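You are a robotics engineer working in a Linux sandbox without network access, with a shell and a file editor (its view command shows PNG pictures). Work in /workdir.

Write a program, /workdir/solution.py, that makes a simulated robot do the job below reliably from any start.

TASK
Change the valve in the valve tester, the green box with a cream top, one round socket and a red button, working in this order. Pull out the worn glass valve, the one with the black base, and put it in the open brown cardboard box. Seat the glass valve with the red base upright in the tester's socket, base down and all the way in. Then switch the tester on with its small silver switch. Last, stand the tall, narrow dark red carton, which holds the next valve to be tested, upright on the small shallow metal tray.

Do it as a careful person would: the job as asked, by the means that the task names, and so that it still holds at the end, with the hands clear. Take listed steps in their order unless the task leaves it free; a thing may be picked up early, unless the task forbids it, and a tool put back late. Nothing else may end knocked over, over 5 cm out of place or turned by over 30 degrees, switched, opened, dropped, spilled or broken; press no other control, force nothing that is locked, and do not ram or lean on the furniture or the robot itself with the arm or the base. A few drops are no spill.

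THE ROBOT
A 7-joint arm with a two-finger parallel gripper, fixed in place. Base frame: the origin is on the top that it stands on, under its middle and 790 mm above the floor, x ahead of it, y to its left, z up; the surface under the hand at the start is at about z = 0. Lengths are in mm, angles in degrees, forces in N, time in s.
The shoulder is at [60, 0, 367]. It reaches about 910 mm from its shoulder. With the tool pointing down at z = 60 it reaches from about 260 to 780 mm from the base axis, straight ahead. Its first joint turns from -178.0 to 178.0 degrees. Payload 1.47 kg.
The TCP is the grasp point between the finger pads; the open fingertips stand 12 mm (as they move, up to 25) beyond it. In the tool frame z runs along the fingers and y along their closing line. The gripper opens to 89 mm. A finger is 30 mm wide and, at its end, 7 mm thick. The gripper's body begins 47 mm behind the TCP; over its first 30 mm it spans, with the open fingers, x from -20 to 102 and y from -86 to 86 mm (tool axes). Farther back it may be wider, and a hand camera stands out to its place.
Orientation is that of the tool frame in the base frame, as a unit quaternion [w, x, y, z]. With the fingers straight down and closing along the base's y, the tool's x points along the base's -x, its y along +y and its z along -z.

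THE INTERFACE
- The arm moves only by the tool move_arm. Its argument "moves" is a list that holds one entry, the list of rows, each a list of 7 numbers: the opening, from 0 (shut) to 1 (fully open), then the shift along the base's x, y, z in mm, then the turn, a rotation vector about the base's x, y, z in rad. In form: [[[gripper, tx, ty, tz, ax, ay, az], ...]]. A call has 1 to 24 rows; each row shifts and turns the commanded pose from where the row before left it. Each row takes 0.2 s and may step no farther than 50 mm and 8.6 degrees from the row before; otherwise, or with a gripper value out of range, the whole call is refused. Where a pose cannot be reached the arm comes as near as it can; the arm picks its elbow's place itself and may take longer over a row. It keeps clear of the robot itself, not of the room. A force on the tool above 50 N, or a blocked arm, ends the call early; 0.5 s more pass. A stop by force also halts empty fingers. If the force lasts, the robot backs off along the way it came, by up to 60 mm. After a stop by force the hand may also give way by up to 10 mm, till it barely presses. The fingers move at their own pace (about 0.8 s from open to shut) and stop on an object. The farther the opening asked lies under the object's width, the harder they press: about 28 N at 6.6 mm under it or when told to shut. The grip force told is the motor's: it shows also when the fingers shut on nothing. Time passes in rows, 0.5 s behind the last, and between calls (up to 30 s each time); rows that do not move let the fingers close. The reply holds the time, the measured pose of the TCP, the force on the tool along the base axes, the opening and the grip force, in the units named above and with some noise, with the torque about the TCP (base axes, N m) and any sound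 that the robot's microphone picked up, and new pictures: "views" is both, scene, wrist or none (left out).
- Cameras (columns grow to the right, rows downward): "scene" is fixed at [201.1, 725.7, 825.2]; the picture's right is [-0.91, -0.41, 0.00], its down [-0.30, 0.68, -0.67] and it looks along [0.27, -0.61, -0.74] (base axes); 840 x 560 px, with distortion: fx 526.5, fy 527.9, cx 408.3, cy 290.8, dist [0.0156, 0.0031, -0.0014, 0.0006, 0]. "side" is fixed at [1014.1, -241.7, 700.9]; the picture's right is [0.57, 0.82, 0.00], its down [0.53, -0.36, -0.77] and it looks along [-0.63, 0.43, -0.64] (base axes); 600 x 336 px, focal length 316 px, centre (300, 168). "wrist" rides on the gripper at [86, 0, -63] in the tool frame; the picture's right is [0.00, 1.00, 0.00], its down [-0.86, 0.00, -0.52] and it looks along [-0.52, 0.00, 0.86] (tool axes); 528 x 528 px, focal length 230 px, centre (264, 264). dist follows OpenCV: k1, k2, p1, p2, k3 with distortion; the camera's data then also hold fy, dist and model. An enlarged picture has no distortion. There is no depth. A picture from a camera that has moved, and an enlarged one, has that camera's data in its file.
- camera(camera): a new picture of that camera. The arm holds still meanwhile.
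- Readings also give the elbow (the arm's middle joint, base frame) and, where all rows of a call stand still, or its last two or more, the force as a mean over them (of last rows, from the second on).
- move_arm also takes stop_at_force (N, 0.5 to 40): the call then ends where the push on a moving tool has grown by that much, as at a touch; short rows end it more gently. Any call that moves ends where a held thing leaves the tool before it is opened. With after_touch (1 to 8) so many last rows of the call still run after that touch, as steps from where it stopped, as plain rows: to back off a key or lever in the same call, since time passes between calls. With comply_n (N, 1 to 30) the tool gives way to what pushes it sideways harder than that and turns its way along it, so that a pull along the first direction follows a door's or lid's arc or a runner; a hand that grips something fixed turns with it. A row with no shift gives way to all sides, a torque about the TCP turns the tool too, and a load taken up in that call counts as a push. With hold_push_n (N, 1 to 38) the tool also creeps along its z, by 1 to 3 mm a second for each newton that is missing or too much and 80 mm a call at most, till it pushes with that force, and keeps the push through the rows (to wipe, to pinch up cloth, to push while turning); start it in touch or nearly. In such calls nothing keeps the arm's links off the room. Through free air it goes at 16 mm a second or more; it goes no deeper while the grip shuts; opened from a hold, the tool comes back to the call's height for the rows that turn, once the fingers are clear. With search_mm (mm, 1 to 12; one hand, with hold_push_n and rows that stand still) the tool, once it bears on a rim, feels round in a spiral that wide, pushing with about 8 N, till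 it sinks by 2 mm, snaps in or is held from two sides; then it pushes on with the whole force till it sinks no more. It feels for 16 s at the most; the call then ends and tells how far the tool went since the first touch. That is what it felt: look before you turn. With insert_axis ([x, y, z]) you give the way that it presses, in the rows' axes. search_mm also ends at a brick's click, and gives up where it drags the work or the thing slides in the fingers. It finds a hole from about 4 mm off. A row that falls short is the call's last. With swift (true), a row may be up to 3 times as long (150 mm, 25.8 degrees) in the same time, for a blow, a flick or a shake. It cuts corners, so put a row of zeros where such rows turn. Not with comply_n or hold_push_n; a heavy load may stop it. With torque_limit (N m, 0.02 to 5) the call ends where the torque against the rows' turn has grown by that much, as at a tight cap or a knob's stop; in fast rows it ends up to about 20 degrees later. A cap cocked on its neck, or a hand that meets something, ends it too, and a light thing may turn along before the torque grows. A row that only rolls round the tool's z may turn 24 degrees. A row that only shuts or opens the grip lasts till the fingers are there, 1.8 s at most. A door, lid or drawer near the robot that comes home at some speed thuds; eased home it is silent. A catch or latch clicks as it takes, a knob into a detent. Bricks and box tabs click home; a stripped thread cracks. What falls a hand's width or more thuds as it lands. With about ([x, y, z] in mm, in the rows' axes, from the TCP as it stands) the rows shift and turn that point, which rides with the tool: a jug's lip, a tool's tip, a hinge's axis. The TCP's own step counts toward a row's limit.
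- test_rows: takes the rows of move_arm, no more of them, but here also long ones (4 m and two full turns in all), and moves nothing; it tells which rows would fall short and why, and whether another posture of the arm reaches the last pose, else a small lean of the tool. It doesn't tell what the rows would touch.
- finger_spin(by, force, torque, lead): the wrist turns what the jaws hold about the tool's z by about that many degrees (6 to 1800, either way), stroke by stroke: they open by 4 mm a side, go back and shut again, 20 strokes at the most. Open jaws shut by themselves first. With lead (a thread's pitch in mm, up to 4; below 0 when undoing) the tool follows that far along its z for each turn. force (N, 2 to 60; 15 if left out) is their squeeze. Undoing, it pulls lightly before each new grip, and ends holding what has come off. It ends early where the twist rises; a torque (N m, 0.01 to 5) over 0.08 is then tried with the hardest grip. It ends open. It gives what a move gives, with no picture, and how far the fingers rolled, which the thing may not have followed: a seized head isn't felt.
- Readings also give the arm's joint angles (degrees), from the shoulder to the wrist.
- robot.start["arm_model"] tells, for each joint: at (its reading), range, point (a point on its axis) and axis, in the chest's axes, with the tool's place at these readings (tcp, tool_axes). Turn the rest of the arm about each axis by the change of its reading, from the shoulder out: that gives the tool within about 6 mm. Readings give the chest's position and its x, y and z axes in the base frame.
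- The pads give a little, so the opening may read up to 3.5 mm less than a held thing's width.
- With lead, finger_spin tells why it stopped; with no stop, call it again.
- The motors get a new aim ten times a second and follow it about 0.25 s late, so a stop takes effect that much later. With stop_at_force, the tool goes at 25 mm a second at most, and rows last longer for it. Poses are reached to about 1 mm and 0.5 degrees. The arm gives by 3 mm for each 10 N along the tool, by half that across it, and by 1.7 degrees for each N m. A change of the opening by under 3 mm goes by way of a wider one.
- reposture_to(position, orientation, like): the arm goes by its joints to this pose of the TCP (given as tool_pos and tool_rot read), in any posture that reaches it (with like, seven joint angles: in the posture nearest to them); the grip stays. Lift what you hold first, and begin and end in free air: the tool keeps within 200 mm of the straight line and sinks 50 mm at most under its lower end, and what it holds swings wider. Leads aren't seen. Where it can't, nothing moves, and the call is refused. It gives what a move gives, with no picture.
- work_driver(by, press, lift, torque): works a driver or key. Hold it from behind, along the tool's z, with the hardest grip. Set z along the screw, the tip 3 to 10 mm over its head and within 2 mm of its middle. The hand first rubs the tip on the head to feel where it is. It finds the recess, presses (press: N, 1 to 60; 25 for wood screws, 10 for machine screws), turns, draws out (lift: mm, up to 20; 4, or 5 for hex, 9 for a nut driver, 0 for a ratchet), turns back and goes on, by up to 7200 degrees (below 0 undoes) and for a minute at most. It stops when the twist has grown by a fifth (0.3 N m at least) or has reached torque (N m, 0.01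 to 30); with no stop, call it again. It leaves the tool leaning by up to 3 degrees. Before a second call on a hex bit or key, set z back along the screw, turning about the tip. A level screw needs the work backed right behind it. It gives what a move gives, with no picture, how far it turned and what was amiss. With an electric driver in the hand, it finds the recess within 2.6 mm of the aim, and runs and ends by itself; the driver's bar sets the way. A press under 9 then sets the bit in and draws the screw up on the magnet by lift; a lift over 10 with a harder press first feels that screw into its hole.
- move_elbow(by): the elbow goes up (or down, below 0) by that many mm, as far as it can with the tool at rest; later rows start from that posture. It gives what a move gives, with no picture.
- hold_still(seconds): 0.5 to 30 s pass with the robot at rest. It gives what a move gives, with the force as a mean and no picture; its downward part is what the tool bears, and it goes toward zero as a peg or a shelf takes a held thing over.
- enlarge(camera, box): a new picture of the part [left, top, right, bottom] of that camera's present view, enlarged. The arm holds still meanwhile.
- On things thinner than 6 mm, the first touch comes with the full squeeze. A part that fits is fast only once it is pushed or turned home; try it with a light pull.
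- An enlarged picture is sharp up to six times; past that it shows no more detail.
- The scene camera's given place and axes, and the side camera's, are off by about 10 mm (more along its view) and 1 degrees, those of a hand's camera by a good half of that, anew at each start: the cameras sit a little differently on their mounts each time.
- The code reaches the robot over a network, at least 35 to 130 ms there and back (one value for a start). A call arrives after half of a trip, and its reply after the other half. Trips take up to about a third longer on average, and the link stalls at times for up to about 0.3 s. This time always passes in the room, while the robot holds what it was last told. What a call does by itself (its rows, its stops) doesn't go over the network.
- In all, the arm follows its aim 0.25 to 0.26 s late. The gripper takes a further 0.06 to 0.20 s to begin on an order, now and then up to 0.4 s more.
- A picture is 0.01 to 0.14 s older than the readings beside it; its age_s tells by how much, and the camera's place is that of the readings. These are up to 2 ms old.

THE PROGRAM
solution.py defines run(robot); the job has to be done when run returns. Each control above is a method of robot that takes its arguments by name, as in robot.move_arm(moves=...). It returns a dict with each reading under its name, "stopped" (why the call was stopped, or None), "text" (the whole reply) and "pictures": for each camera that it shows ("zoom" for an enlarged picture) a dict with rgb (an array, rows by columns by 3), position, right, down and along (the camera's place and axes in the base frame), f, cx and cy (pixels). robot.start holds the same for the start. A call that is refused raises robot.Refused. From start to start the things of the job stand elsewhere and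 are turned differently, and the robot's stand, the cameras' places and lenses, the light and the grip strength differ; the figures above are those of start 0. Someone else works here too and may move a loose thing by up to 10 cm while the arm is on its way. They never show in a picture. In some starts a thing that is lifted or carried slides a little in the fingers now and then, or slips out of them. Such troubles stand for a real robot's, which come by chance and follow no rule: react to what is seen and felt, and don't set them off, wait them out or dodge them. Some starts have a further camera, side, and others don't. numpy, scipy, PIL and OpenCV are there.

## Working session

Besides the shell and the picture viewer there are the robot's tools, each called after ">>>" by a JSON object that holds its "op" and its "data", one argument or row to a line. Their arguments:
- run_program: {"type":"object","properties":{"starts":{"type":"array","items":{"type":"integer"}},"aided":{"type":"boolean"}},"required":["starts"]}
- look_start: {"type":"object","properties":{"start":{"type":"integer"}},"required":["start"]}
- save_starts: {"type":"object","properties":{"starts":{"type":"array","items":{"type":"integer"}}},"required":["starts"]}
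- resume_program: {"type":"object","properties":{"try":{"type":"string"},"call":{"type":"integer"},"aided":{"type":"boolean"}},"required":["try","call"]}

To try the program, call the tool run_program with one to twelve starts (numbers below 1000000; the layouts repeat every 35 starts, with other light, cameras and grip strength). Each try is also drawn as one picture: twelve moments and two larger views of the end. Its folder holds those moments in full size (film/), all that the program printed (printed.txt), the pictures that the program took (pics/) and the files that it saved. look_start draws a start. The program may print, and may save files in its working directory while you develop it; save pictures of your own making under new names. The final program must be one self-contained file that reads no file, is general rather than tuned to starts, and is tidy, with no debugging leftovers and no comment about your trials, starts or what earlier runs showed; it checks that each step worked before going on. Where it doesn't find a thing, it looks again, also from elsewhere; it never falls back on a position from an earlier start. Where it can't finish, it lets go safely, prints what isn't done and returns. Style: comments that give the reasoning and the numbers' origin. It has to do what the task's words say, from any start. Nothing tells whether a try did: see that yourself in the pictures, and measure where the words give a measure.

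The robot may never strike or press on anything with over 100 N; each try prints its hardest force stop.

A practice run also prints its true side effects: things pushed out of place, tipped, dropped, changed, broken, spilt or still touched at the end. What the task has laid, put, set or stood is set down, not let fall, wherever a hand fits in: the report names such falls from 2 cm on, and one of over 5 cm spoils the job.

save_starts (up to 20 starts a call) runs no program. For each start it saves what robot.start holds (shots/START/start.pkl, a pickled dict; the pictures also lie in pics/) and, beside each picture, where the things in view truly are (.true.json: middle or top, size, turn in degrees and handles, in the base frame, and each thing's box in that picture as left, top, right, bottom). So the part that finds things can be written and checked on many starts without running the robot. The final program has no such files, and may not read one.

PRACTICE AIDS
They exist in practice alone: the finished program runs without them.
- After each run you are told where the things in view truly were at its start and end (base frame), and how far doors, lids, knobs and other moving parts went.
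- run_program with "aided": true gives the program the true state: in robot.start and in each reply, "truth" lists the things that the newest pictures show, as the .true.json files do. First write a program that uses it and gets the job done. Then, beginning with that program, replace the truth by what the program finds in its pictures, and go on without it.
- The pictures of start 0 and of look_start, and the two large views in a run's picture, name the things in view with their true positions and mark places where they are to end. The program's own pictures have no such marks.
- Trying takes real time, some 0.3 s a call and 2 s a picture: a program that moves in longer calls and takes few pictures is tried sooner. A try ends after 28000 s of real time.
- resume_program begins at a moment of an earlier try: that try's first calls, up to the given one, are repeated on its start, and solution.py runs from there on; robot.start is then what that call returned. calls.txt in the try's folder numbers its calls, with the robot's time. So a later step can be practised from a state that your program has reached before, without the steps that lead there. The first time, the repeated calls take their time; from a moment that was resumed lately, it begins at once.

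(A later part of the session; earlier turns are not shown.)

```bash
cd /workdir; cat src/b_vision.py src/c_looks.py
```

```text
# ---------------------------------------------------------------- pictures

class Mount:
    """Where the hand camera sits on the tool. The given place is off by a centimetre or so; `fix` corrects it."""

    def __init__(self, arm):
        given = self.first_picture = arm.reply["pictures"]["wrist"]
        self.given_place = arm.axes.T @ (np.array(given["position"]) - arm.place)
        self.given_axes = arm.axes.T @ np.column_stack([given[name] for name in ("right", "down", "along")])
        self.correct(np.zeros(6))
        self.bench_tint = np.zeros(2)

    def correct(self, fix):
        """fix: a shift in mm and a turn in degrees, both in the camera's own axes."""
        self.fix = np.array(fix)
        self.place = self.given_place + self.given_axes @ self.fix[:3]
        self.axes = self.given_axes @ turn(self.fix[3:])


class View:
    """One picture of the hand camera, tied to the tool's pose as it was read."""

    def __init__(self, picture, arm, mount):
        self.rgb, self.focal = np.asarray(picture["rgb"]), picture["f"]
        self.centre = np.array([picture["cx"], picture["cy"]]) - 0.5
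        self.tool_place, self.tool_axes, self.mount = arm.place, arm.axes, mount
        self.hidden = hand_outline(arm.width)
        self.maps = {}

    @property
    def place(self):
        return self.tool_place + self.tool_axes @ self.mount.place

    @property
    def axes(self):
        return self.tool_axes @ self.mount.axes

    def project(self, points):
        local = (points - self.place) @ self.axes
        return self.centre + self.focal * local[..., :2] / np.maximum(local[..., 2:], 1.0)

    def rays(self, pixels):
        local = (pixels - self.centre) / self.focal
        return local @ self.axes[:, :2].T + self.axes[:, 2]

    def map(self, feature):
        """A per-pixel feature of the picture, NaN where the robot's own hand hides the scene. The last is kept."""
        if feature not in self.maps:
            values = feature(self).astype(np.float32)
            values[self.hand_mask()] = np.nan
            self.maps = {feature: values}
        return self.maps[feature]

    def hand_mask(self):
        mask = np.zeros(self.rgb.shape[:2], np.uint8)
        for corners in self.hidden:
            pixels = self.project(self.tool_place + corners @ self.tool_axes.T)
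            cv2.fillConvexPoly(mask, cv2.convexHull(np.clip(pixels, -9999, 9999).astype(np.int32)), 1)
        return mask > 0

    def sample(self, feature, points):
        return sample(self.map(feature), self.project(points))


def sample(image, pixels):
    flat = pixels.reshape(-1, 2).astype(np.float32)
    padded = np.concatenate([flat, np.zeros((-len(flat) % 1024 or 1024, 2), np.float32)]).reshape(-1, 1024, 2)
    values = cv2.remap(image, padded, None, cv2.INTER_LINEAR, borderValue=(np.nan,) * 4)
    return values.reshape((-1,) + image.shape[2:])[:len(flat)].reshape(pixels.shape[:-1] + image.shape[2:])


def cuboid(low, high):
    return np.array([(x, y, z) for x in (low[0], high[0]) for y in (low[1], high[1]) for z in (low[2], high[2])], float)


def hand_outline(opening):
    """Convex solids (tool axes) that cover the parts of the hand which its own camera sees."""
    half, tip = opening / 2, fingertip(opening)
    solids = [cuboid((-24, -70, -75), (26, 70, -43))]
    for side in (-1, 1):
        pad = cuboid((-17, side * (half + 1.5), tip + 2), (17, side * (half + 10), tip - 42))
        link = np.concatenate([cuboid((-19, side * (half + 2), tip - 24), (19, side * (half + 22), tip - 45)),
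                               cuboid((-19, side * 12, -45), (19, side * (0.75 * half + 56), -50))])
        solids += [pad, link]
    return solids


def ramp(values, low, high):
    return np.clip((values - low) / (high - low), 0, 1)


def brightness(view):
    """Logarithmic, so that an edge is as strong in the arm's shadow as in the light."""
    return np.log(view.rgb.mean(2) + 8.0)


def rectangle(centre, size, z, spacing=6.0, trim=3.0):
    """Points round a level rectangle, anticlockwise from above, with the direction of the edge at each."""
    points, along = [], []
    for quarter in range(4):
        ahead, length, reach = compass(90 * quarter + 90), size[1 - quarter % 2], size[quarter % 2] / 2
        for s in np.linspace(trim - length / 2, length / 2 - trim, max(2, int(length / spacing))):
            points.append(np.array([*centre, z]) + reach * compass(90 * quarter) + s * ahead)
            along.append(ahead)
    return np.array(points), np.array(along)


def placed(points, spot):
    """Points of a thing's own frame, for the thing standing at spot = (x, y, yaw)."""
    return points @ turn_z(spot[2]).T + [spot[0], spot[1], 0.0]


def edge_pixels(view, points, along):
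    """Pixels of edge points and the picture's normals there, which point to the right of `along` (outward)."""
    pixels = view.project(points)
    ahead = unit(view.project(points + along) - pixels)
    return pixels, np.column_stack([-ahead[:, 1], ahead[:, 0]])


def find_edges(image, pixels, normals, reach, least, grain):
    """Along each normal, the nearby place where the image falls most steeply: (offset in pixels, found)."""
    count = int(2 * reach / grain) + 3
    steps = np.arange(-count, count + 1) * grain / 2
    tangents = normals[:, None, ::-1] * [1, -1]
    line = pixels[:, None] + normals[:, None] * steps[:, None]
    profile = sum(sample(image, line + aside * grain * tangents) for aside in (-1, 0, 1)) / 3
    fall = np.nan_to_num(profile[:, :-4] - profile[:, 4:], nan=-1.0)
    steps = steps[2:-2]
    peak = np.argmax((fall * (1 - 0.3 * (steps / (reach + 1)) ** 2))[:, 1:-1], 1) + 1
    before, at, after = (fall[np.arange(len(fall)), peak + k] for k in (-1, 0, 1))
    fine = np.clip((after - before) / np.maximum(4 * at - 2 * before - 2 * after, 1e-6), -1, 1)
    return steps[peak] + fine * (steps[1] - steps[0]), (at > least) & (before > 0) & (after > 0)


def fit_edges(views, feature, outline, start, spread, reaches, least, slack):
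    """Adjusts parameters till the edges that `outline(parameters, view)` draws lie on edges in the pictures.

    `spread` says how far each parameter may plausibly be from `start`; the search narrows through `reaches`
    (pixels). Returns the parameters and the share of the visible outline that lies within `slack` pixels of an
    edge. That share is taken for the worst direction, since a straight edge says nothing about a shift along it.
    """
    start, spread, steps = np.array(start, float), np.array(spread, float), np.zeros(len(start))
    for reach in reaches:
        targets, visible = [], []
        for view in views:
            pixels, normals = outline(start + steps * spread, view)
            offset, found = find_edges(view.map(feature), pixels, normals, reach, least, max(1.0, slack / 2))
            targets.append((found, normals[found], (pixels + normals * offset[:, None])[found]))
            visible.append(normals[np.isfinite(sample(view.map(feature), pixels))])

        def misfit(trial):
            gaps = [np.sum((outline(start + trial * spread, view)[0][found] - goal) * normals, 1)
                    for view, (found, normals, goal) in zip(views, targets)]
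            return np.concatenate(gaps + [trial])

        result = least_squares(misfit, steps, loss="cauchy", f_scale=max(slack, reach / 2) / 2, max_nfev=12)
        steps = result.x
    borne_out = np.concatenate([normals for _, normals, _ in targets])[np.abs(result.fun[:-len(start)]) < slack]
    ways = np.array([compass(angle)[:2] for angle in range(0, 180, 15)]).T
    share = np.sum((borne_out @ ways) ** 2, 0) / (np.sum((np.concatenate(visible) @ ways) ** 2, 0) + 1)
    return start + steps * spread, share.min()


# ---------------------------------------------------------------- the lie of the bench

def tint(view):
    """Red and blue against green, as logarithms and with the bench as zero: the same in light and shadow."""
    logs = np.log(cv2.GaussianBlur(view.rgb.astype(np.float32), (0, 0), 0.6) + 6.0)
    return logs[..., ::2] - logs[..., 1:2] - view.mount.bench_tint


def texture(view):
    """What two pictures of the same spot share: colour, and brightness less the slow change that shadows bring."""
    light = cv2.GaussianBlur(brightness(view), (0, 0), 0.6)
    return np.dstack([light - cv2.GaussianBlur(light, (0, 0), 5), view.map(tint)])


def level_points(view, pixels, z):
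    rays = view.rays(pixels)
    return view.place + rays * ((z - view.place[2]) / np.minimum(rays[..., 2], -1e-3))[..., None]


def stereo_points(view, others):
    """Plane-sweep stereo at half size: the edge points for which one height clearly matches the others best."""
    eye = view.place[2]
    heights = eye - 1 / np.linspace(1 / (eye + 20), 1 / max(eye - 250, 0.42 * eye), 64)
    corners = np.float32([[100, 100], [400, 100], [400, 400], [100, 400]])
    own = view.map(texture)[:440:2, ::2]
    change = sum(np.abs(cv2.Sobel(own, -1, dx, 1 - dx)).sum(2) for dx in (0, 1))
    rows, columns = np.nonzero(np.nan_to_num(change) > 0.8)
    own = np.nan_to_num(own, nan=9.0)
    costs = np.zeros((len(others), len(heights), len(rows)), np.float32)
    for cost, other in zip(costs, others):
        image = np.nan_to_num(other.map(texture), nan=-9.0)
        for level, z in enumerate(heights):
            warp = cv2.getPerspectiveTransform(corners / 2, np.float32(other.project(level_points(view, corners, z))))
            seen = cv2.warpPerspective(image, warp, own.shape[1::-1], flags=cv2.INTER_LINEAR | cv2.WARP_INVERSE_MAP,
                                       borderValue=(-9.0,) * 3)
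            gap = np.minimum(cv2.transform(cv2.absdiff(own, seen), np.ones((1, 3))), 0.5)
            cost[level] = cv2.blur(gap, (3, 3))[rows, columns]
    costs = np.sort(costs, 0)[:2].mean(0)
    best = costs.argmin(0)
    rival = np.where(np.abs(np.arange(len(heights))[:, None] - best) > 4, costs, 9).min(0)
    sure = (costs.min(0) < 0.75 * rival) & (best < len(heights) - 1)
    return level_points(view, 2.0 * np.column_stack([columns, rows])[sure], heights[best[sure]])


def height_at(heights, points):
    return ndimage.map_coordinates(heights, np.moveaxis((points - GROUND[0, 0]) / CELL, -1, 0)[:2], order=0)


def relief(views):
    """The height of whatever stands on each cell of GROUND, from points that three pictures agree on."""
    shape = GROUND.shape[:2] + (54,)
    votes, hit = np.zeros(shape, np.uint8), np.zeros(shape, bool)
    for view in views:
        others = sorted(views, key=lambda other: np.linalg.norm(other.place - view.place))[1:5]
        cells = np.rint((stereo_points(view, others) - GROUND[0, 0]) / CELL).astype(int)
        own = np.zeros(shape, bool)
        own[tuple(cells[((cells >= 0) & (cells < shape)).all(1)].T)] = True
        hit |= own
        votes += ndimage.maximum_filter(own, 3)
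    heights = ((hit & (votes >= 3)) * np.arange(shape[2]) * CELL).max(2)
    # Plain faces give stereo nothing to match. Round tall things, where the hand could meet such a face, a place
    # counts as solid too if it looks unlike the bench from all sides.
    tall = ndimage.binary_opening(heights > 160, iterations=2)
    if tall.any():
        near = ndimage.distance_transform_edt(~tall) * CELL < 90
        levels = np.arange(CELL, heights[tall].max(), CELL)
        seen = np.array([view.sample(coloured, GROUND[near][:, None] + levels[:, None] * UP) for view in views])
        solid = (np.nansum(1 - seen, 0) < 1.0) & (np.isfinite(seen).sum(0) >= 4)
        heights[near] = np.maximum(heights[near], np.cumprod(solid, 1).sum(1) * CELL)
    return heights


# ---------------------------------------------------------------- how things look

def redness(view):
    """1 on red paint. Wood, card and orange plastic lack blue against green and so drop out."""
    red, blue = view.map(tint).transpose(2, 0, 1)
    return ramp(red - 1.5 * np.abs(blue), 0.2, 0.45)


def balanced(view):
    """Red, green and blue, scaled so that the bench is grey, in units of 40 grey levels."""
    scale = 40 * np.exp([view.mount.bench_tint[0], 0, view.mount.bench_tint[1]])
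    return (cv2.GaussianBlur(view.rgb.astype(np.float32), (0, 0), 0.7) / scale).transpose(2, 0, 1)


def blush(view):
    """Redness in plain grey levels, for edges: blur doesn't shift these, and dark parts bring in no noise."""
    red, green, blue = balanced(view)
    return red - green - 1.5 * np.maximum(green - blue, 0)


def ochre(view):
    """The same for brown card."""
    red, green, blue = balanced(view)
    return red - blue - np.abs(red + blue - 2 * green)


def cardboard(view):
    """1 on brown card, whose tint is about (0.25, -0.27), and up to (0.4, -0.45) deep inside the box."""
    red, blue = view.map(tint).transpose(2, 0, 1)
    return ramp(red, 0.05, 0.2) * ramp(-blue, 0.08, 0.22) * ramp(np.abs(red + blue + 0.03), 0.26, 0.14)


def light(view):
    """1 on the palest tenth of the picture, as the cream panel is, and 0 on the bench or anything darker."""
    level = brightness(view)
    return ramp(level - np.median(level[:350]), 0.2, 0.7)


def coloured(view):
    return ramp(np.linalg.norm(view.map(tint), axis=2), 0.1, 0.2)


def darkness(view):
    return -brightness(view)


def patch(centre, size, z, spacing=4.0):
    xs, ys = (np.linspace(c - s / 2, c + s / 2, int(s / spacing) + 1) for c, s in zip(centre, size))
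    return np.stack(np.meshgrid(xs, ys, [z]), -1).reshape(-1, 3)


def circle(radius, z, angles=range(0, 360, 15)):
    """Points of a level circle, with the anticlockwise direction at each."""
    return np.array([radius * compass(a) + z * UP for a in angles]), np.array([compass(a + 90) for a in angles])


class Plan:
    """The pictures laid onto level planes, to score a thing's look at every place of a stretch of bench at once."""

    CELL = 3.0

    def __init__(self, views, heights, low, high):
        self.views, self.heights, self.layers = views, heights, {}
        self.grid = np.stack(np.meshgrid(*(np.arange(a, b, self.CELL) for a, b in zip(low, high)), indexing="ij"), -1)
        self.yaw = 0.0

    def layer(self, feature, z):
        """A feature of the pictures at height z or, for a pair of numbers, whether the relief lies between them."""
        if (feature, z) not in self.layers:
            points = np.dstack([self.grid, np.full(self.grid.shape[:2], z)])
            if isinstance(feature, tuple):
                values = np.abs(height_at(self.heights, points) - np.mean(feature))[None] <= np.ptp(feature) / 2
            else:
                values = np.array([view.sample(feature, points) for view in self.views])
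            self.layers[feature, z] = np.float32(np.nansum(values, 0) / np.maximum(np.isfinite(values).sum(0), 1))
        return self.layers[feature, z]

    def at(self, feature, points):
        """The feature's mean over a few points of about one height."""
        cells = (points[:, :2] - self.grid[0, 0]) / self.CELL
        return ndimage.map_coordinates(self.layer(feature, 5 * round(points[:, 2].mean() / 5)), cells.T, order=1).mean()

    def mean(self, feature, points):
        """For a thing at each place and at self.yaw: the feature's mean over these points of its own frame."""
        cells = np.rint(placed(points, (0, 0, self.yaw))[:, :2] / self.CELL).astype(int)
        reach = np.abs(cells).max()
        kernel = np.zeros((2 * reach + 1,) * 2, np.float32)
        np.add.at(kernel, tuple((cells + reach).T), 1 / len(cells))
        return cv2.filter2D(self.layer(feature, points[0, 2]), -1, kernel, borderType=cv2.BORDER_CONSTANT)

    def open_views(self, thing):
        """The pictures in which nothing stands in front of the thing's lower part."""
        views = []
        for view in self.views:
            sight = np.linspace(thing.foot + 10 * UP, view.place, 60)
            sight = sight[~thing.covers(sight, 15)]
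            if (height_at(self.heights, sight) < sight[:, 2] + 15).all():
                views.append(view)
        return views

    def best(self, score, yaws, count=8):
        """The likeliest few spots (x, y, yaw), at least 30 mm apart, with their scores."""
        scores = []
        for self.yaw in yaws:
            scores.append(score(self.mean))
        turn, top = np.argmax(scores, 0), np.max(scores, 0)
        for _ in range(count):
            cell = np.unravel_index(top.argmax(), top.shape)
            yield np.array([*self.grid[cell], yaws[turn[cell]]]), top[cell]
            top[np.linalg.norm(self.grid - self.grid[cell], axis=2) < 30] = 0
```

```bash
cd /workdir; cat src/d_things.py
```

```text
# ---------------------------------------------------------------- the things of the job

SPINS = np.arange(-150, 151, 10.0)  # the tool's yaw against the arm's heading; the last joint allows a little more


def within(corners, points):
    """Which points lie within the corners' convex hull, seen from above."""
    outline = cv2.convexHull(np.float32(corners[:, :2]))[:, 0]
    sides = np.roll(outline, -1, 0) - outline
    away = points[..., None, :2] - outline
    return (sides[:, 0] * away[..., 1] - sides[:, 1] * away[..., 0] >= 0).all(-1)


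class Thing:
    """Something of known shape and size. `foot` is the middle of its underside and `axes` its own frame, z up."""

    name, size = "", (0, 0, 0)
    # Its outline is an edge in `feature` of at least `least`, within `slack` mm of the model's. Where it stands,
    # more than the share `sure` of that outline shows; beside it, one or two sides match at the most.
    feature, least, slack, sure = None, 0.15, 0.8, 0.45
    yaws, lowest, small = [0], 0, False  # the turns to try; its least height in the relief; whether to enlarge it
    play = (8, 8, 0, 0, 0, 8)  # how far a fit may shift and turn it; it stays on the surface that it stands on
    vouched = False  # set where a search from several sides found it at a place that a single look had doubted

    def __init__(self, foot, axes):
        self.foot, self.axes = np.array(foot, float), np.array(axes, float)

    @property
    def yaw(self):
        return bearing(self.axes[:, 0])

    @property
    def middle(self):
        return self.at([0, 0, self.size[2] / 2])

    @property
    def upright(self):
        return self.axes[2, 2] > 0.95

    def at(self, points):
        return self.foot + np.asarray(points, float) @ self.axes.T

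    def local(self, points):
        return (points - self.foot) @ self.axes

    def out_of(self, place, axes):
        """The same thing in the base frame, if it is given in the frame that has this place and these axes."""
        return type(self)(place + axes @ self.foot, axes @ self.axes)

    def into(self, place, axes):
        return self.out_of(-place @ axes, axes.T)

    def corners(self, margin=0.0):
        x, y, z = self.size
        return cuboid((-x / 2 - margin, -y / 2 - margin, -margin), (x / 2 + margin, y / 2 + margin, z + margin))

    def parts(self):
        """Cuboids (centre, size) in its own frame that the hand keeps off."""
        return [((0, 0, self.size[2] / 2), self.size)]

    def blocks(self):
        return [(self.at(centre), self.axes, size) for centre, size in self.parts()]

    def covers(self, points, margin):
        """Which of these points lie under or over the thing, or within the margin of that."""
        return within(self.at(self.corners(margin)), points)

    @classmethod
    def find(cls, plan):
        """The best of the likely spots whose outline the pictures bear out and whose height is right, or None."""
        best, best_mark = None, 0.0
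        for spot, score in plan.best(cls.score, cls.yaws):
            if score < 0.12:
                break
            thing = cls([*spot[:2], 0], turn_z(spot[2]))
            views = plan.open_views(thing)
            if views and np.percentile(np.append(plan.heights[thing.covers(GROUND, 0)], 0), 85) >= cls.lowest:
                thing, share = thing.fitted(views)
                if share > cls.sure and score * share ** 2 > best_mark:
                    best, best_mark = thing, score * share ** 2
        return best

    def silhouette(self, view, corners, spacing):
        """Points along the outline that a convex solid with these corners has in the picture, evenly spread there."""
        pixels = view.project(self.at(corners))
        ring = cv2.convexHull(np.float32(pixels), clockwise=True, returnPoints=False)[:, 0]
        points, along = [], []
        for a, b in zip(ring, np.roll(ring, -1)):
            count = np.linalg.norm(pixels[b] - pixels[a]) / (spacing * self.scale(view))
            shares = np.linspace(0.08, 0.92, int(np.clip(count, 2, 60)))
            points += [corners[a] + share * (corners[b] - corners[a]) for share in shares]
            along += [unit(corners[b] - corners[a])] * len(shares)
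        return np.array(points), np.array(along)

    def scale(self, view):
        """Pixels for each millimetre at its distance."""
        return view.focal / np.linalg.norm(self.middle - view.place)

    def fitted(self, views, play=None, frame=np.eye(3), reach=7.0):
        """A copy moved onto the edges in these pictures, and the share of its outline that was borne out.

        `play` (mm, degrees) is along and about the axes of `frame`; `reach` is in mm.
        """
        def moved(change):
            return type(self)(self.foot + frame @ change[:3], turn(frame @ change[3:]) @ self.axes)

        edges = {view: self.edges(view) for view in views}

        def outline(change, view):
            thing, (points, along) = moved(change), edges[view]
            return edge_pixels(view, thing.at(points), along @ thing.axes.T)

        per_mm = max(self.scale(view) for view in views)
        slack = max(1.5, self.slack * per_mm)
        reaches = np.maximum(reach * per_mm * np.array([1, 0.6, 0.3, 0.15]), 1.5 * slack)
        change, share = fit_edges(views, type(self).feature, outline, np.zeros(6), play or self.play, reaches,
                                  self.least, slack)
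        return moved(change), share


class Place(Thing):
    """Somewhere to set a thing down. spots() gives rows of x, y, z, the lean allowed and the cost of the spot."""

    # The hand comes and leaves `hover` above its lowest pose. A touch that comes over `leeway` mm early is a touch
    # on the rim.
    floor, rim, hover, leeway = 0.0, 0.0, 70.0, 7.0

    def askew(self, attitudes):
        """The cost of each of these attitudes (axes) of the thing that is set down."""
        return 0.0


class Tester(Place):
    """Its frame: the middle of the panel, x to the right and y to the back for someone reading the panel."""

    name, size, feature, yaws = "valve tester", (200, 170, 60), brightness, range(0, 360, 6)
    sure, floor, rim = 0.4, 60.0, 14.0
    SOCKET = np.array([30, 25, 64.0])  # the floor of the socket, which is 36 mm wide inside
    SWITCH = np.array([-70, -40, 60.0])  # the lever's pivot
    DISPLAY = patch((45, -45), (62, 15), 60, 1.5)

    @staticmethod
    def score(mean):
        """A pale panel with a dark edge, a dark display and a red button."""
        panel = np.concatenate([patch((-45, 30), (85, 85), 60, 8), patch((0, -68), (170, 10), 60, 8),
                                patch((78, 25), (20, 90), 60, 8)])
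        return (mean(light, panel) * (1 - mean(light, rectangle((0, 0), (206, 176), 60)[0]))
                * (1 - mean(light, Tester.DISPLAY)) * mean(redness, patch((-20, -50), (12, 8), 65)))

    def edges(self, view):
        (panel, around), (display, along) = rectangle((0, 0), (190, 160), 60), rectangle((45, -45), (74, 24), 60)
        return np.concatenate([panel, display]), np.concatenate([around, -along])

    def parts(self):
        """Its case, socket, switch and button."""
        return [((0, 0, 30), self.size), ((30, 25, 69), (42, 42, 18)), ((-70, -40, 72), (14, 28, 26)),
                ((-20, -50, 64), (28, 22, 10))]

    def spots(self):
        return np.array([[*self.at(self.SOCKET), 0, 0]])

    def holds(self, valve):
        return valve.upright and np.linalg.norm(self.local(valve.foot) - self.SOCKET) < 7

    def is_on(self, view):
        """Its display then shows orange figures: about 1 in ochre, against under 0.3 when it is dark."""
        return np.percentile(np.nan_to_num(view.sample(ochre, self.at(self.DISPLAY))), 90) > 0.5

    def calibrated(self, views):
        """Fits the panel's place and the camera's seat on the hand together, and corrects the mount.

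        The panel is a flat pattern of known size, so pictures from several sides tell the two apart. The last
        parameter is how far blur makes pale parts spread, in pixels.
        """
        mount, (points, along) = views[0].mount, self.edges(None)

        def outline(parameters, view):
            if not np.array_equal(mount.fix, parameters[3:9]):
                mount.correct(parameters[3:9])
            pixels, normals = edge_pixels(view, placed(points, parameters), along @ turn_z(parameters[2]).T)
            return pixels + parameters[9] * normals, normals

        best, share = fit_edges(views, brightness, outline, [*self.foot[:2], self.yaw, *mount.fix, 0.6],
                                (20, 20, 5, 6, 6, 12, 0.7, 0.7, 0.7, 0.5), (12, 8, 4, 2, 2), 0.15, 1.5)
        mount.correct(best[3:9] if share > self.sure else np.zeros(6))
        for view in views:
            view.maps.clear()
        if share <= self.sure:
            raise Trouble("the valve tester isn't seen well")
        return Tester([*best[:2], 0], turn_z(best[2]))


class Lamp(Thing):
    """The work lamp over the tester (shade and arm, in the tester's frame). It hangs above the hand camera's view."""

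    def parts(self):
        return [((0, -44, 560), (130, 130, 100)), ((-150, 25, 580), (300, 200, 50))]


class Box(Place):
    """Open at the top, 200 by 160 mm inside; its flaps hang down outside."""

    name, size, feature, yaws = "cardboard box", (248, 208, 100), ochre, range(0, 180, 5)
    least, slack, floor, rim, hover, leeway = 0.08, 3.0, 6.0, 94.0, 115.0, 30.0

    @staticmethod
    def score(mean):
        return (mean(cardboard, patch((0, 0), (190, 150), 100, 10)) * mean(cardboard, rectangle((0, 0), (204, 164), 100)[0]) ** 2
                * (1 - mean(cardboard, rectangle((0, 0), (230, 190), 100)[0])))

    def edges(self, view):
        """The rim, wherever the flaps don't stand out beyond it in the picture."""
        rim = cuboid((-108, -88, 100), (108, 88, 100))[::2]
        points, along = self.silhouette(view, np.concatenate([rim, cuboid((-124, -104, 25), (124, 104, 25))[::2]]), 8)
        return points[points[:, 2] > 99], along[points[:, 2] > 99]

    def parts(self):
        walls = []
        for side in (-1, 1):
            walls += [((side * 104, 0, 50), (8, 176, 100)), ((0, side * 84, 50), (216, 8, 100)),
                      ((side * 114, 0, 32), (20, 176, 64)), ((0, side * 94, 32), (216, 20, 64))]
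        return walls

    def spots(self):
        """Best in the middle and upright. A valve leaning by 12 degrees still rights itself; beyond, it is laid."""
        floor = patch((0, 0), (150, 110), self.floor, 11)
        return np.array([[*self.at(point), lean, np.hypot(*point[:2]) / 20 + cost]
                         for point in floor for lean, cost in ((0, 0), (12, 12), (30, 40), (90, 45), (-90, 45))])

    def holds(self, thing):
        return (np.abs(self.local(thing.middle)) < (100, 80, 70)).all()

    def is_filled(self, view):
        """Whether something other than card shows on its floor, at least as large as a valve's base (750 sq mm)."""
        return 16 * np.sum(view.sample(cardboard, self.at(patch((0, 0), (180, 140), self.floor, 4))) < 0.3) > 750


class Tray(Place):
    name, size, feature, yaws = "metal tray", (94, 70, 14), brightness, range(0, 180, 5)
    least, slack, sure, floor, rim, hover = 0.1, 1.6, 0.58, 2.0, 12.0, 90.0

    @staticmethod
    def score(mean):
        """A low ring in the relief, grey within. Its rim shines: on each side it is brighter than the bench outside."""
        sides = [mean(brightness, patch(middle, size, 14, 3))
                 - mean(brightness, patch(middle + 6 * unit(np.array(middle, float)), size, 14, 3))
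                 for middle, size in (((44, 0), (0, 60)), ((-44, 0), (0, 60)), ((0, 32), (84, 0)), ((0, -32), (84, 0)))]
        return (np.prod(ramp(np.array(sides), -0.05, 0.5), 0) ** 0.25 * mean((10, 25), rectangle((0, 0), (90, 66), 14, 4)[0])
                * (1 - mean(coloured, patch((0, 0), (70, 46), 2))) ** 2)

    def edges(self, view):
        return rectangle((0, 0), self.size[:2], 14, 3)

    def spots(self):
        return np.array([[*self.at([x, 0, self.floor]), 0, abs(x) / 2] for x in (0, -12, 12)])

    def askew(self, attitudes):
        """Square with the tray, the carton has most room on it."""
        return 0.15 * np.abs(wrap(bearing(attitudes[..., 0]) - self.yaw, 90))

    def holds(self, thing):
        return thing.upright and (np.abs(self.local(thing.at(thing.corners()))[:, :2]) < (47, 35)).all()


class Bench(Place):
    """Bare bench between the things of the job, where a thing can be stood up, turned or left."""

    name, leeway = "bench", 12.0

    def __init__(self, room, item):
        near = item.middle * [1, 1, 0]
        super().__init__(near, turn_z(room.linkage.heading(near)))
        things = [thing for kind, thing in room.things.items() if kind not in (Lamp, type(item))]
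        known = np.concatenate([[near]] + [thing.at(thing.corners()) for thing in things])
        # The bench is convex, so it extends under all that lies between things that stand on it.
        bare = within(known, GROUND) & (ndimage.maximum_filter(room.heights, 17) < 10)
        for thing in things:
            bare &= ~thing.covers(GROUND, 45)
        self.bare = GROUND[::4, ::4][bare[::4, ::4]]
        self.costs = np.linalg.norm(self.bare - near, axis=1) / 100 + (100 - room.gap(self.bare + 100 * UP, type(item))) / 5

    def spots(self):
        """Upright if at all possible; else lying, and then not again where there was no room to stand it up."""
        laying = np.where(np.linalg.norm(self.bare - self.foot, axis=1) < 70, 80, 60)
        rows = [[*spot, lean, cost + extra * bool(lean)] for spot, cost, extra in zip(self.bare, self.costs, laying)
                for lean in (0, 90, -90)]
        return np.reshape(rows, (-1, 5))

    def askew(self, attitudes):
        """What lies with its top away from the robot is the easiest to stand up with the next grip."""
        return -20 * attitudes[..., 2] @ self.axes[:, 0]


class Item(Thing):
    """Something to be carried: `width` across where it is gripped, and within `radius` of its long axis."""

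    width, radius = 0.0, 0.0

    @property
    def opening(self):
        """The fingers' opening for coming down round it. What has fallen tends to lie close to other things."""
        return self.width + (26 if self.upright else 14)

    def spheres(self):
        """They reach 10 mm beyond the foot, since it may slide that far in the fingers on the way."""
        return np.array([[*self.at([0, 0, z]), self.radius] for z in np.linspace(self.radius - 10, self.size[2] - self.radius, 5)])

    def grip_yaws(self, heading):
        return heading + SPINS

    def grips(self, heading):
        """Groups of (poses, costs); all poses of a group hold the thing in the same way.

        A deep grip leaves most length to slide along. A slight lean outward suits the arm, and turns the camera
        toward the thing.
        """
        if not self.upright:
            yield from self.lying_grips(heading)
            return
        yaws = self.grip_yaws(heading)
        for depth, shallow in ((28, 0), (19, 6), (10, 14), (2, 24)):
            for pitch, awkward in ((10, 0), (20, 0.5), (0, 1), (28, 2), (-10, 3), (36, 4), (45, 7)):
                poses = np.array([[*self.at([0, 0, self.size[2] - depth]), yaw, pitch] for yaw in yaws])
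                yield poses, shallow + awkward + np.abs(yaws - heading) / 40

    def lying_grips(self, heading):
        """The hand leans so that a quarter turn about the closing line stands the thing up, or else stays steep.

        Best is a grip near the top end with the fingertips just over what it lies on; in a tight spot they only
        reach past its axis.
        """
        toward_top, half = bearing(self.axes[:, 2]), self.size[0] / 2
        holds = np.array([[*self.at([0, 0, self.size[2] - back]) - below * UP, abs(back - 25) / 4 + half - below]
                          for back in (15, 25, 35, 50, 65) for below in (half - 3.5, 4)])
        for side, pitch in ((0, -25), (180, 60), (0, -33), (180, 48), (0, -15), (0, 0), (180, 0), (0, 20), (180, 20)):
            # How far the fingers' lower corners hang under the TCP.
            hang = fingertip(self.width) * np.cos(np.radians(pitch)) + 15 * abs(np.sin(np.radians(pitch)))
            spin = wrap(toward_top + side - heading)
            poses = np.array([[*hold[:3] + hang * UP, heading + spin, pitch] for hold in holds])
            yield poses, holds[:, 3] + abs(spin) / 40

    @classmethod
    def find_fallen(cls, plan, room):
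        """Standing or lying anywhere: a blob of its size that is new in the relief, with its colours and outline."""
        new = (room.gap(GROUND + plan.heights[..., None] * UP) > 12) & within(plan.grid.reshape(-1, 2), GROUND)
        labels, count = ndimage.label(ndimage.binary_closing(new))
        guesses = []
        for blob in (labels == label for label in range(1, count + 1)):
            if not 12 <= blob.sum() <= 350:
                continue
            cells = GROUND[blob]
            middle = cells.mean(0)
            floor = max([0] + [thing.floor for thing in room.things.values()
                               if isinstance(thing, Place) and thing.covers(middle, 0)])
            if np.percentile(plan.heights[blob], 80) - floor > 0.65 * cls.size[2]:
                guesses += [cls(middle + floor * UP, turn_z(yaw)) for yaw in cls.yaws[::3]]
                continue
            # The blob lacks whatever part is plain or lies close to another thing, so it may be off to either end.
            along = np.linalg.eigh(np.cov(cells.T))[1][:, 2]
            middle += along * np.percentile((cells - middle) @ along, [2, 98]).mean() + (floor + cls.size[0] / 2) * UP
            guesses += [cls(middle + way * (off - cls.size[2] / 2), np.column_stack([UP, np.cross(way, UP), way]))
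                        for way in (along, -along) for off in (0, -10, 10)]
        fits = [guess.fitted(plan.views, reach=10.0) for guess in guesses if guess.likeness(plan) > 0.2]
        thing, share = max(fits, key=lambda fit: fit[1] * fit[0].likeness(plan), default=(None, 0))
        return thing if share > cls.sure else None

    def shows(self, plan, feature, z, aside=0.0):
        """The feature's mean in the pictures at this height on its long axis, or aside of that."""
        return plan.at(feature, self.at(patch((0, aside), (8, 8), z)))


class Carton(Item):
    name, size, feature, yaws = "dark red carton", (38, 38, 95), blush, range(0, 90, 8)
    least, slack, lowest, width, radius = 0.08, 1.2, 75, 38.0, 26.0

    @staticmethod
    def score(mean):
        return (mean(redness, patch((0, 0), (30, 30), 95)) * mean(redness, patch((0, 0), (26, 26), 55))
                * mean(redness, patch((0, 0), (26, 26), 10)) * (1 - mean(redness, rectangle((0, 0), (48, 48), 95, 4)[0])))

    def edges(self, view):
        """Between the fingers its top lies in the hand's shadow, so the side toward the camera stands out as well."""
        corners = self.corners()
        points, along = self.silhouette(view, corners, 2.5)
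        if np.linalg.norm(self.at([0, 0, 95]) - view.place) < 130:
            side = self.silhouette(view, corners[np.argsort(corners[:, :2] @ self.local(view.place)[:2])[4:]], 2.5)
            upper = side[0][:, 2] > 94
            points, along = np.concatenate([points, side[0][upper]]), np.concatenate([along, side[1][upper]])
        return points, along

    def likeness(self, plan):
        """Red all over, but two faces have a white band 33 mm from the foot, which tells its ends apart."""
        band = [0.0]
        for face in map(turn_z, (0, 90, 180, 270)):
            points = self.at(np.array([[(19, y, z) for y in (-10, 10)] for z in (95 - 33, 33)]) @ face.T)
            band += [np.subtract(*view.sample(redness, points).mean(1)) for view in plan.views
                     if unit(self.local(view.place) - 19 * face[:, 0]) @ face[:, 0] > 0.15]
        return self.shows(plan, redness, 50) * (1 + 0.3 * np.sign(np.nansum(band)))

    def grip_yaws(self, heading):
        return heading + wrap(self.yaw + 90 * np.arange(4) - heading)


class Valve(Item):
    """A base 31 mm wide and 21 high under a glass 28 mm wide."""

    size, small, width, radius = (31, 31, 81), True, 28.0, 16.0

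    @property
    def play(self):
        """Standing, it looks the same however it is turned."""
        return (8, 8, 0, 0, 0, 0 if self.upright else 8)

    def edges(self, view):
        """Clear glass shows little outline, so these are mainly the base's."""
        if not self.upright:
            return self.silhouette(view, np.concatenate([circle(15.5, z)[0] for z in (0, 21)]), 1.5)
        eye = self.local(view.place)
        # The near foot of the glass is an edge that faces inward.
        points, along = circle(14.1, 21, bearing(eye) + np.arange(-75, 76, 5))
        return tuple(np.concatenate(part) for part in zip((points, -along), *self.lines(eye)))

    @classmethod
    def find_on(cls, tester, heights):
        """Glass has no colour to go by; a valve on the tester is known as the thing of its height there."""
        high = tester.covers(GROUND, 10) & (heights > 110) & (heights < 165)
        labels, count = ndimage.label(ndimage.binary_closing(high))
        if count == 0:
            return None
        blob = labels == 1 + np.argmax(np.bincount(labels.ravel())[1:])
        middle, socket = GROUND[blob].mean(0), tester.at(Tester.SOCKET)
        if blob.sum() < 5:
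            return None
        return cls(socket if np.linalg.norm((middle - socket)[:2]) < 14 else middle + 60 * UP, np.eye(3))


class RedValve(Valve):
    name, feature, least, lowest = "valve with the red base", blush, 0.08, 40

    @staticmethod
    def score(mean):
        return (mean(redness, circle(12, 10)[0]) * (1 - mean(redness, circle(23, 10)[0])) ** 2
                * (1 - mean(redness, patch((0, 0), (12, 12), 55))))

    def likeness(self, plan):
        return self.shows(plan, redness, 10) * (1 - self.shows(plan, redness, 65))

    def lines(self, eye):
        """The base's near lower edge, its far upper edge, and its two sides, whose spacing tells its distance."""
        near, graze = bearing(eye), np.degrees(np.arccos(15.5 / max(15.5, np.hypot(*eye[:2]))))
        yield circle(15.5, 0, near + np.arange(-75, 76, 5))
        yield circle(15.5, 20, near + np.r_[70:150:5, 215:295:5])
        for side in (-1, 1) if graze > 60 else ():
            points = 15.3 * compass(near + side * graze) + np.arange(1, 20)[:, None] * UP
            yield points, np.tile(side * UP, (len(points), 1))


class WornValve(Valve):
    name, feature, least, slack, sure = "valve with the black base", darkness, 0.05, 0.7, 0.5

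    @classmethod
    def find(cls, plan):
        return None

    def edges(self, view):
        """Lying, its glass shows too, as a little darker than the ground under it."""
        points, along = super().edges(view)
        if self.upright:
            return points, along
        glass = np.concatenate([circle(radius, z)[0] for radius, z in ((14, 22), (14, 68), (10, 77), (4, 81))])
        more, ahead = self.silhouette(view, glass, 1.5)
        return np.concatenate([points, more[more[:, 2] > 24]]), np.concatenate([along, ahead[more[:, 2] > 24]])

    def likeness(self, plan):
        """All along, it is 0.3 to 0.7 darker than the bench beside it; only its middle line may shine."""
        dark = np.array([[self.shows(plan, darkness, z, aside) for aside in (-24, -10, 10, 24)] for z in (10, 40, 65)])
        contrast = dark[:, 1:3].mean(1) - dark[:, ::3].min(1)
        return ramp(contrast.min(), 0, 0.4) * (1 - self.shows(plan, coloured, 10))

    def lines(self, eye):
        """The base's side mirrors the panel; what stands out is its upper rim and the silvered dome."""
        yield circle(15.4, 20, bearing(eye) + np.arange(-110, 111, 5))
        yield circle(12.4, 68, bearing(eye) + np.arange(70, 291, 5))
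```

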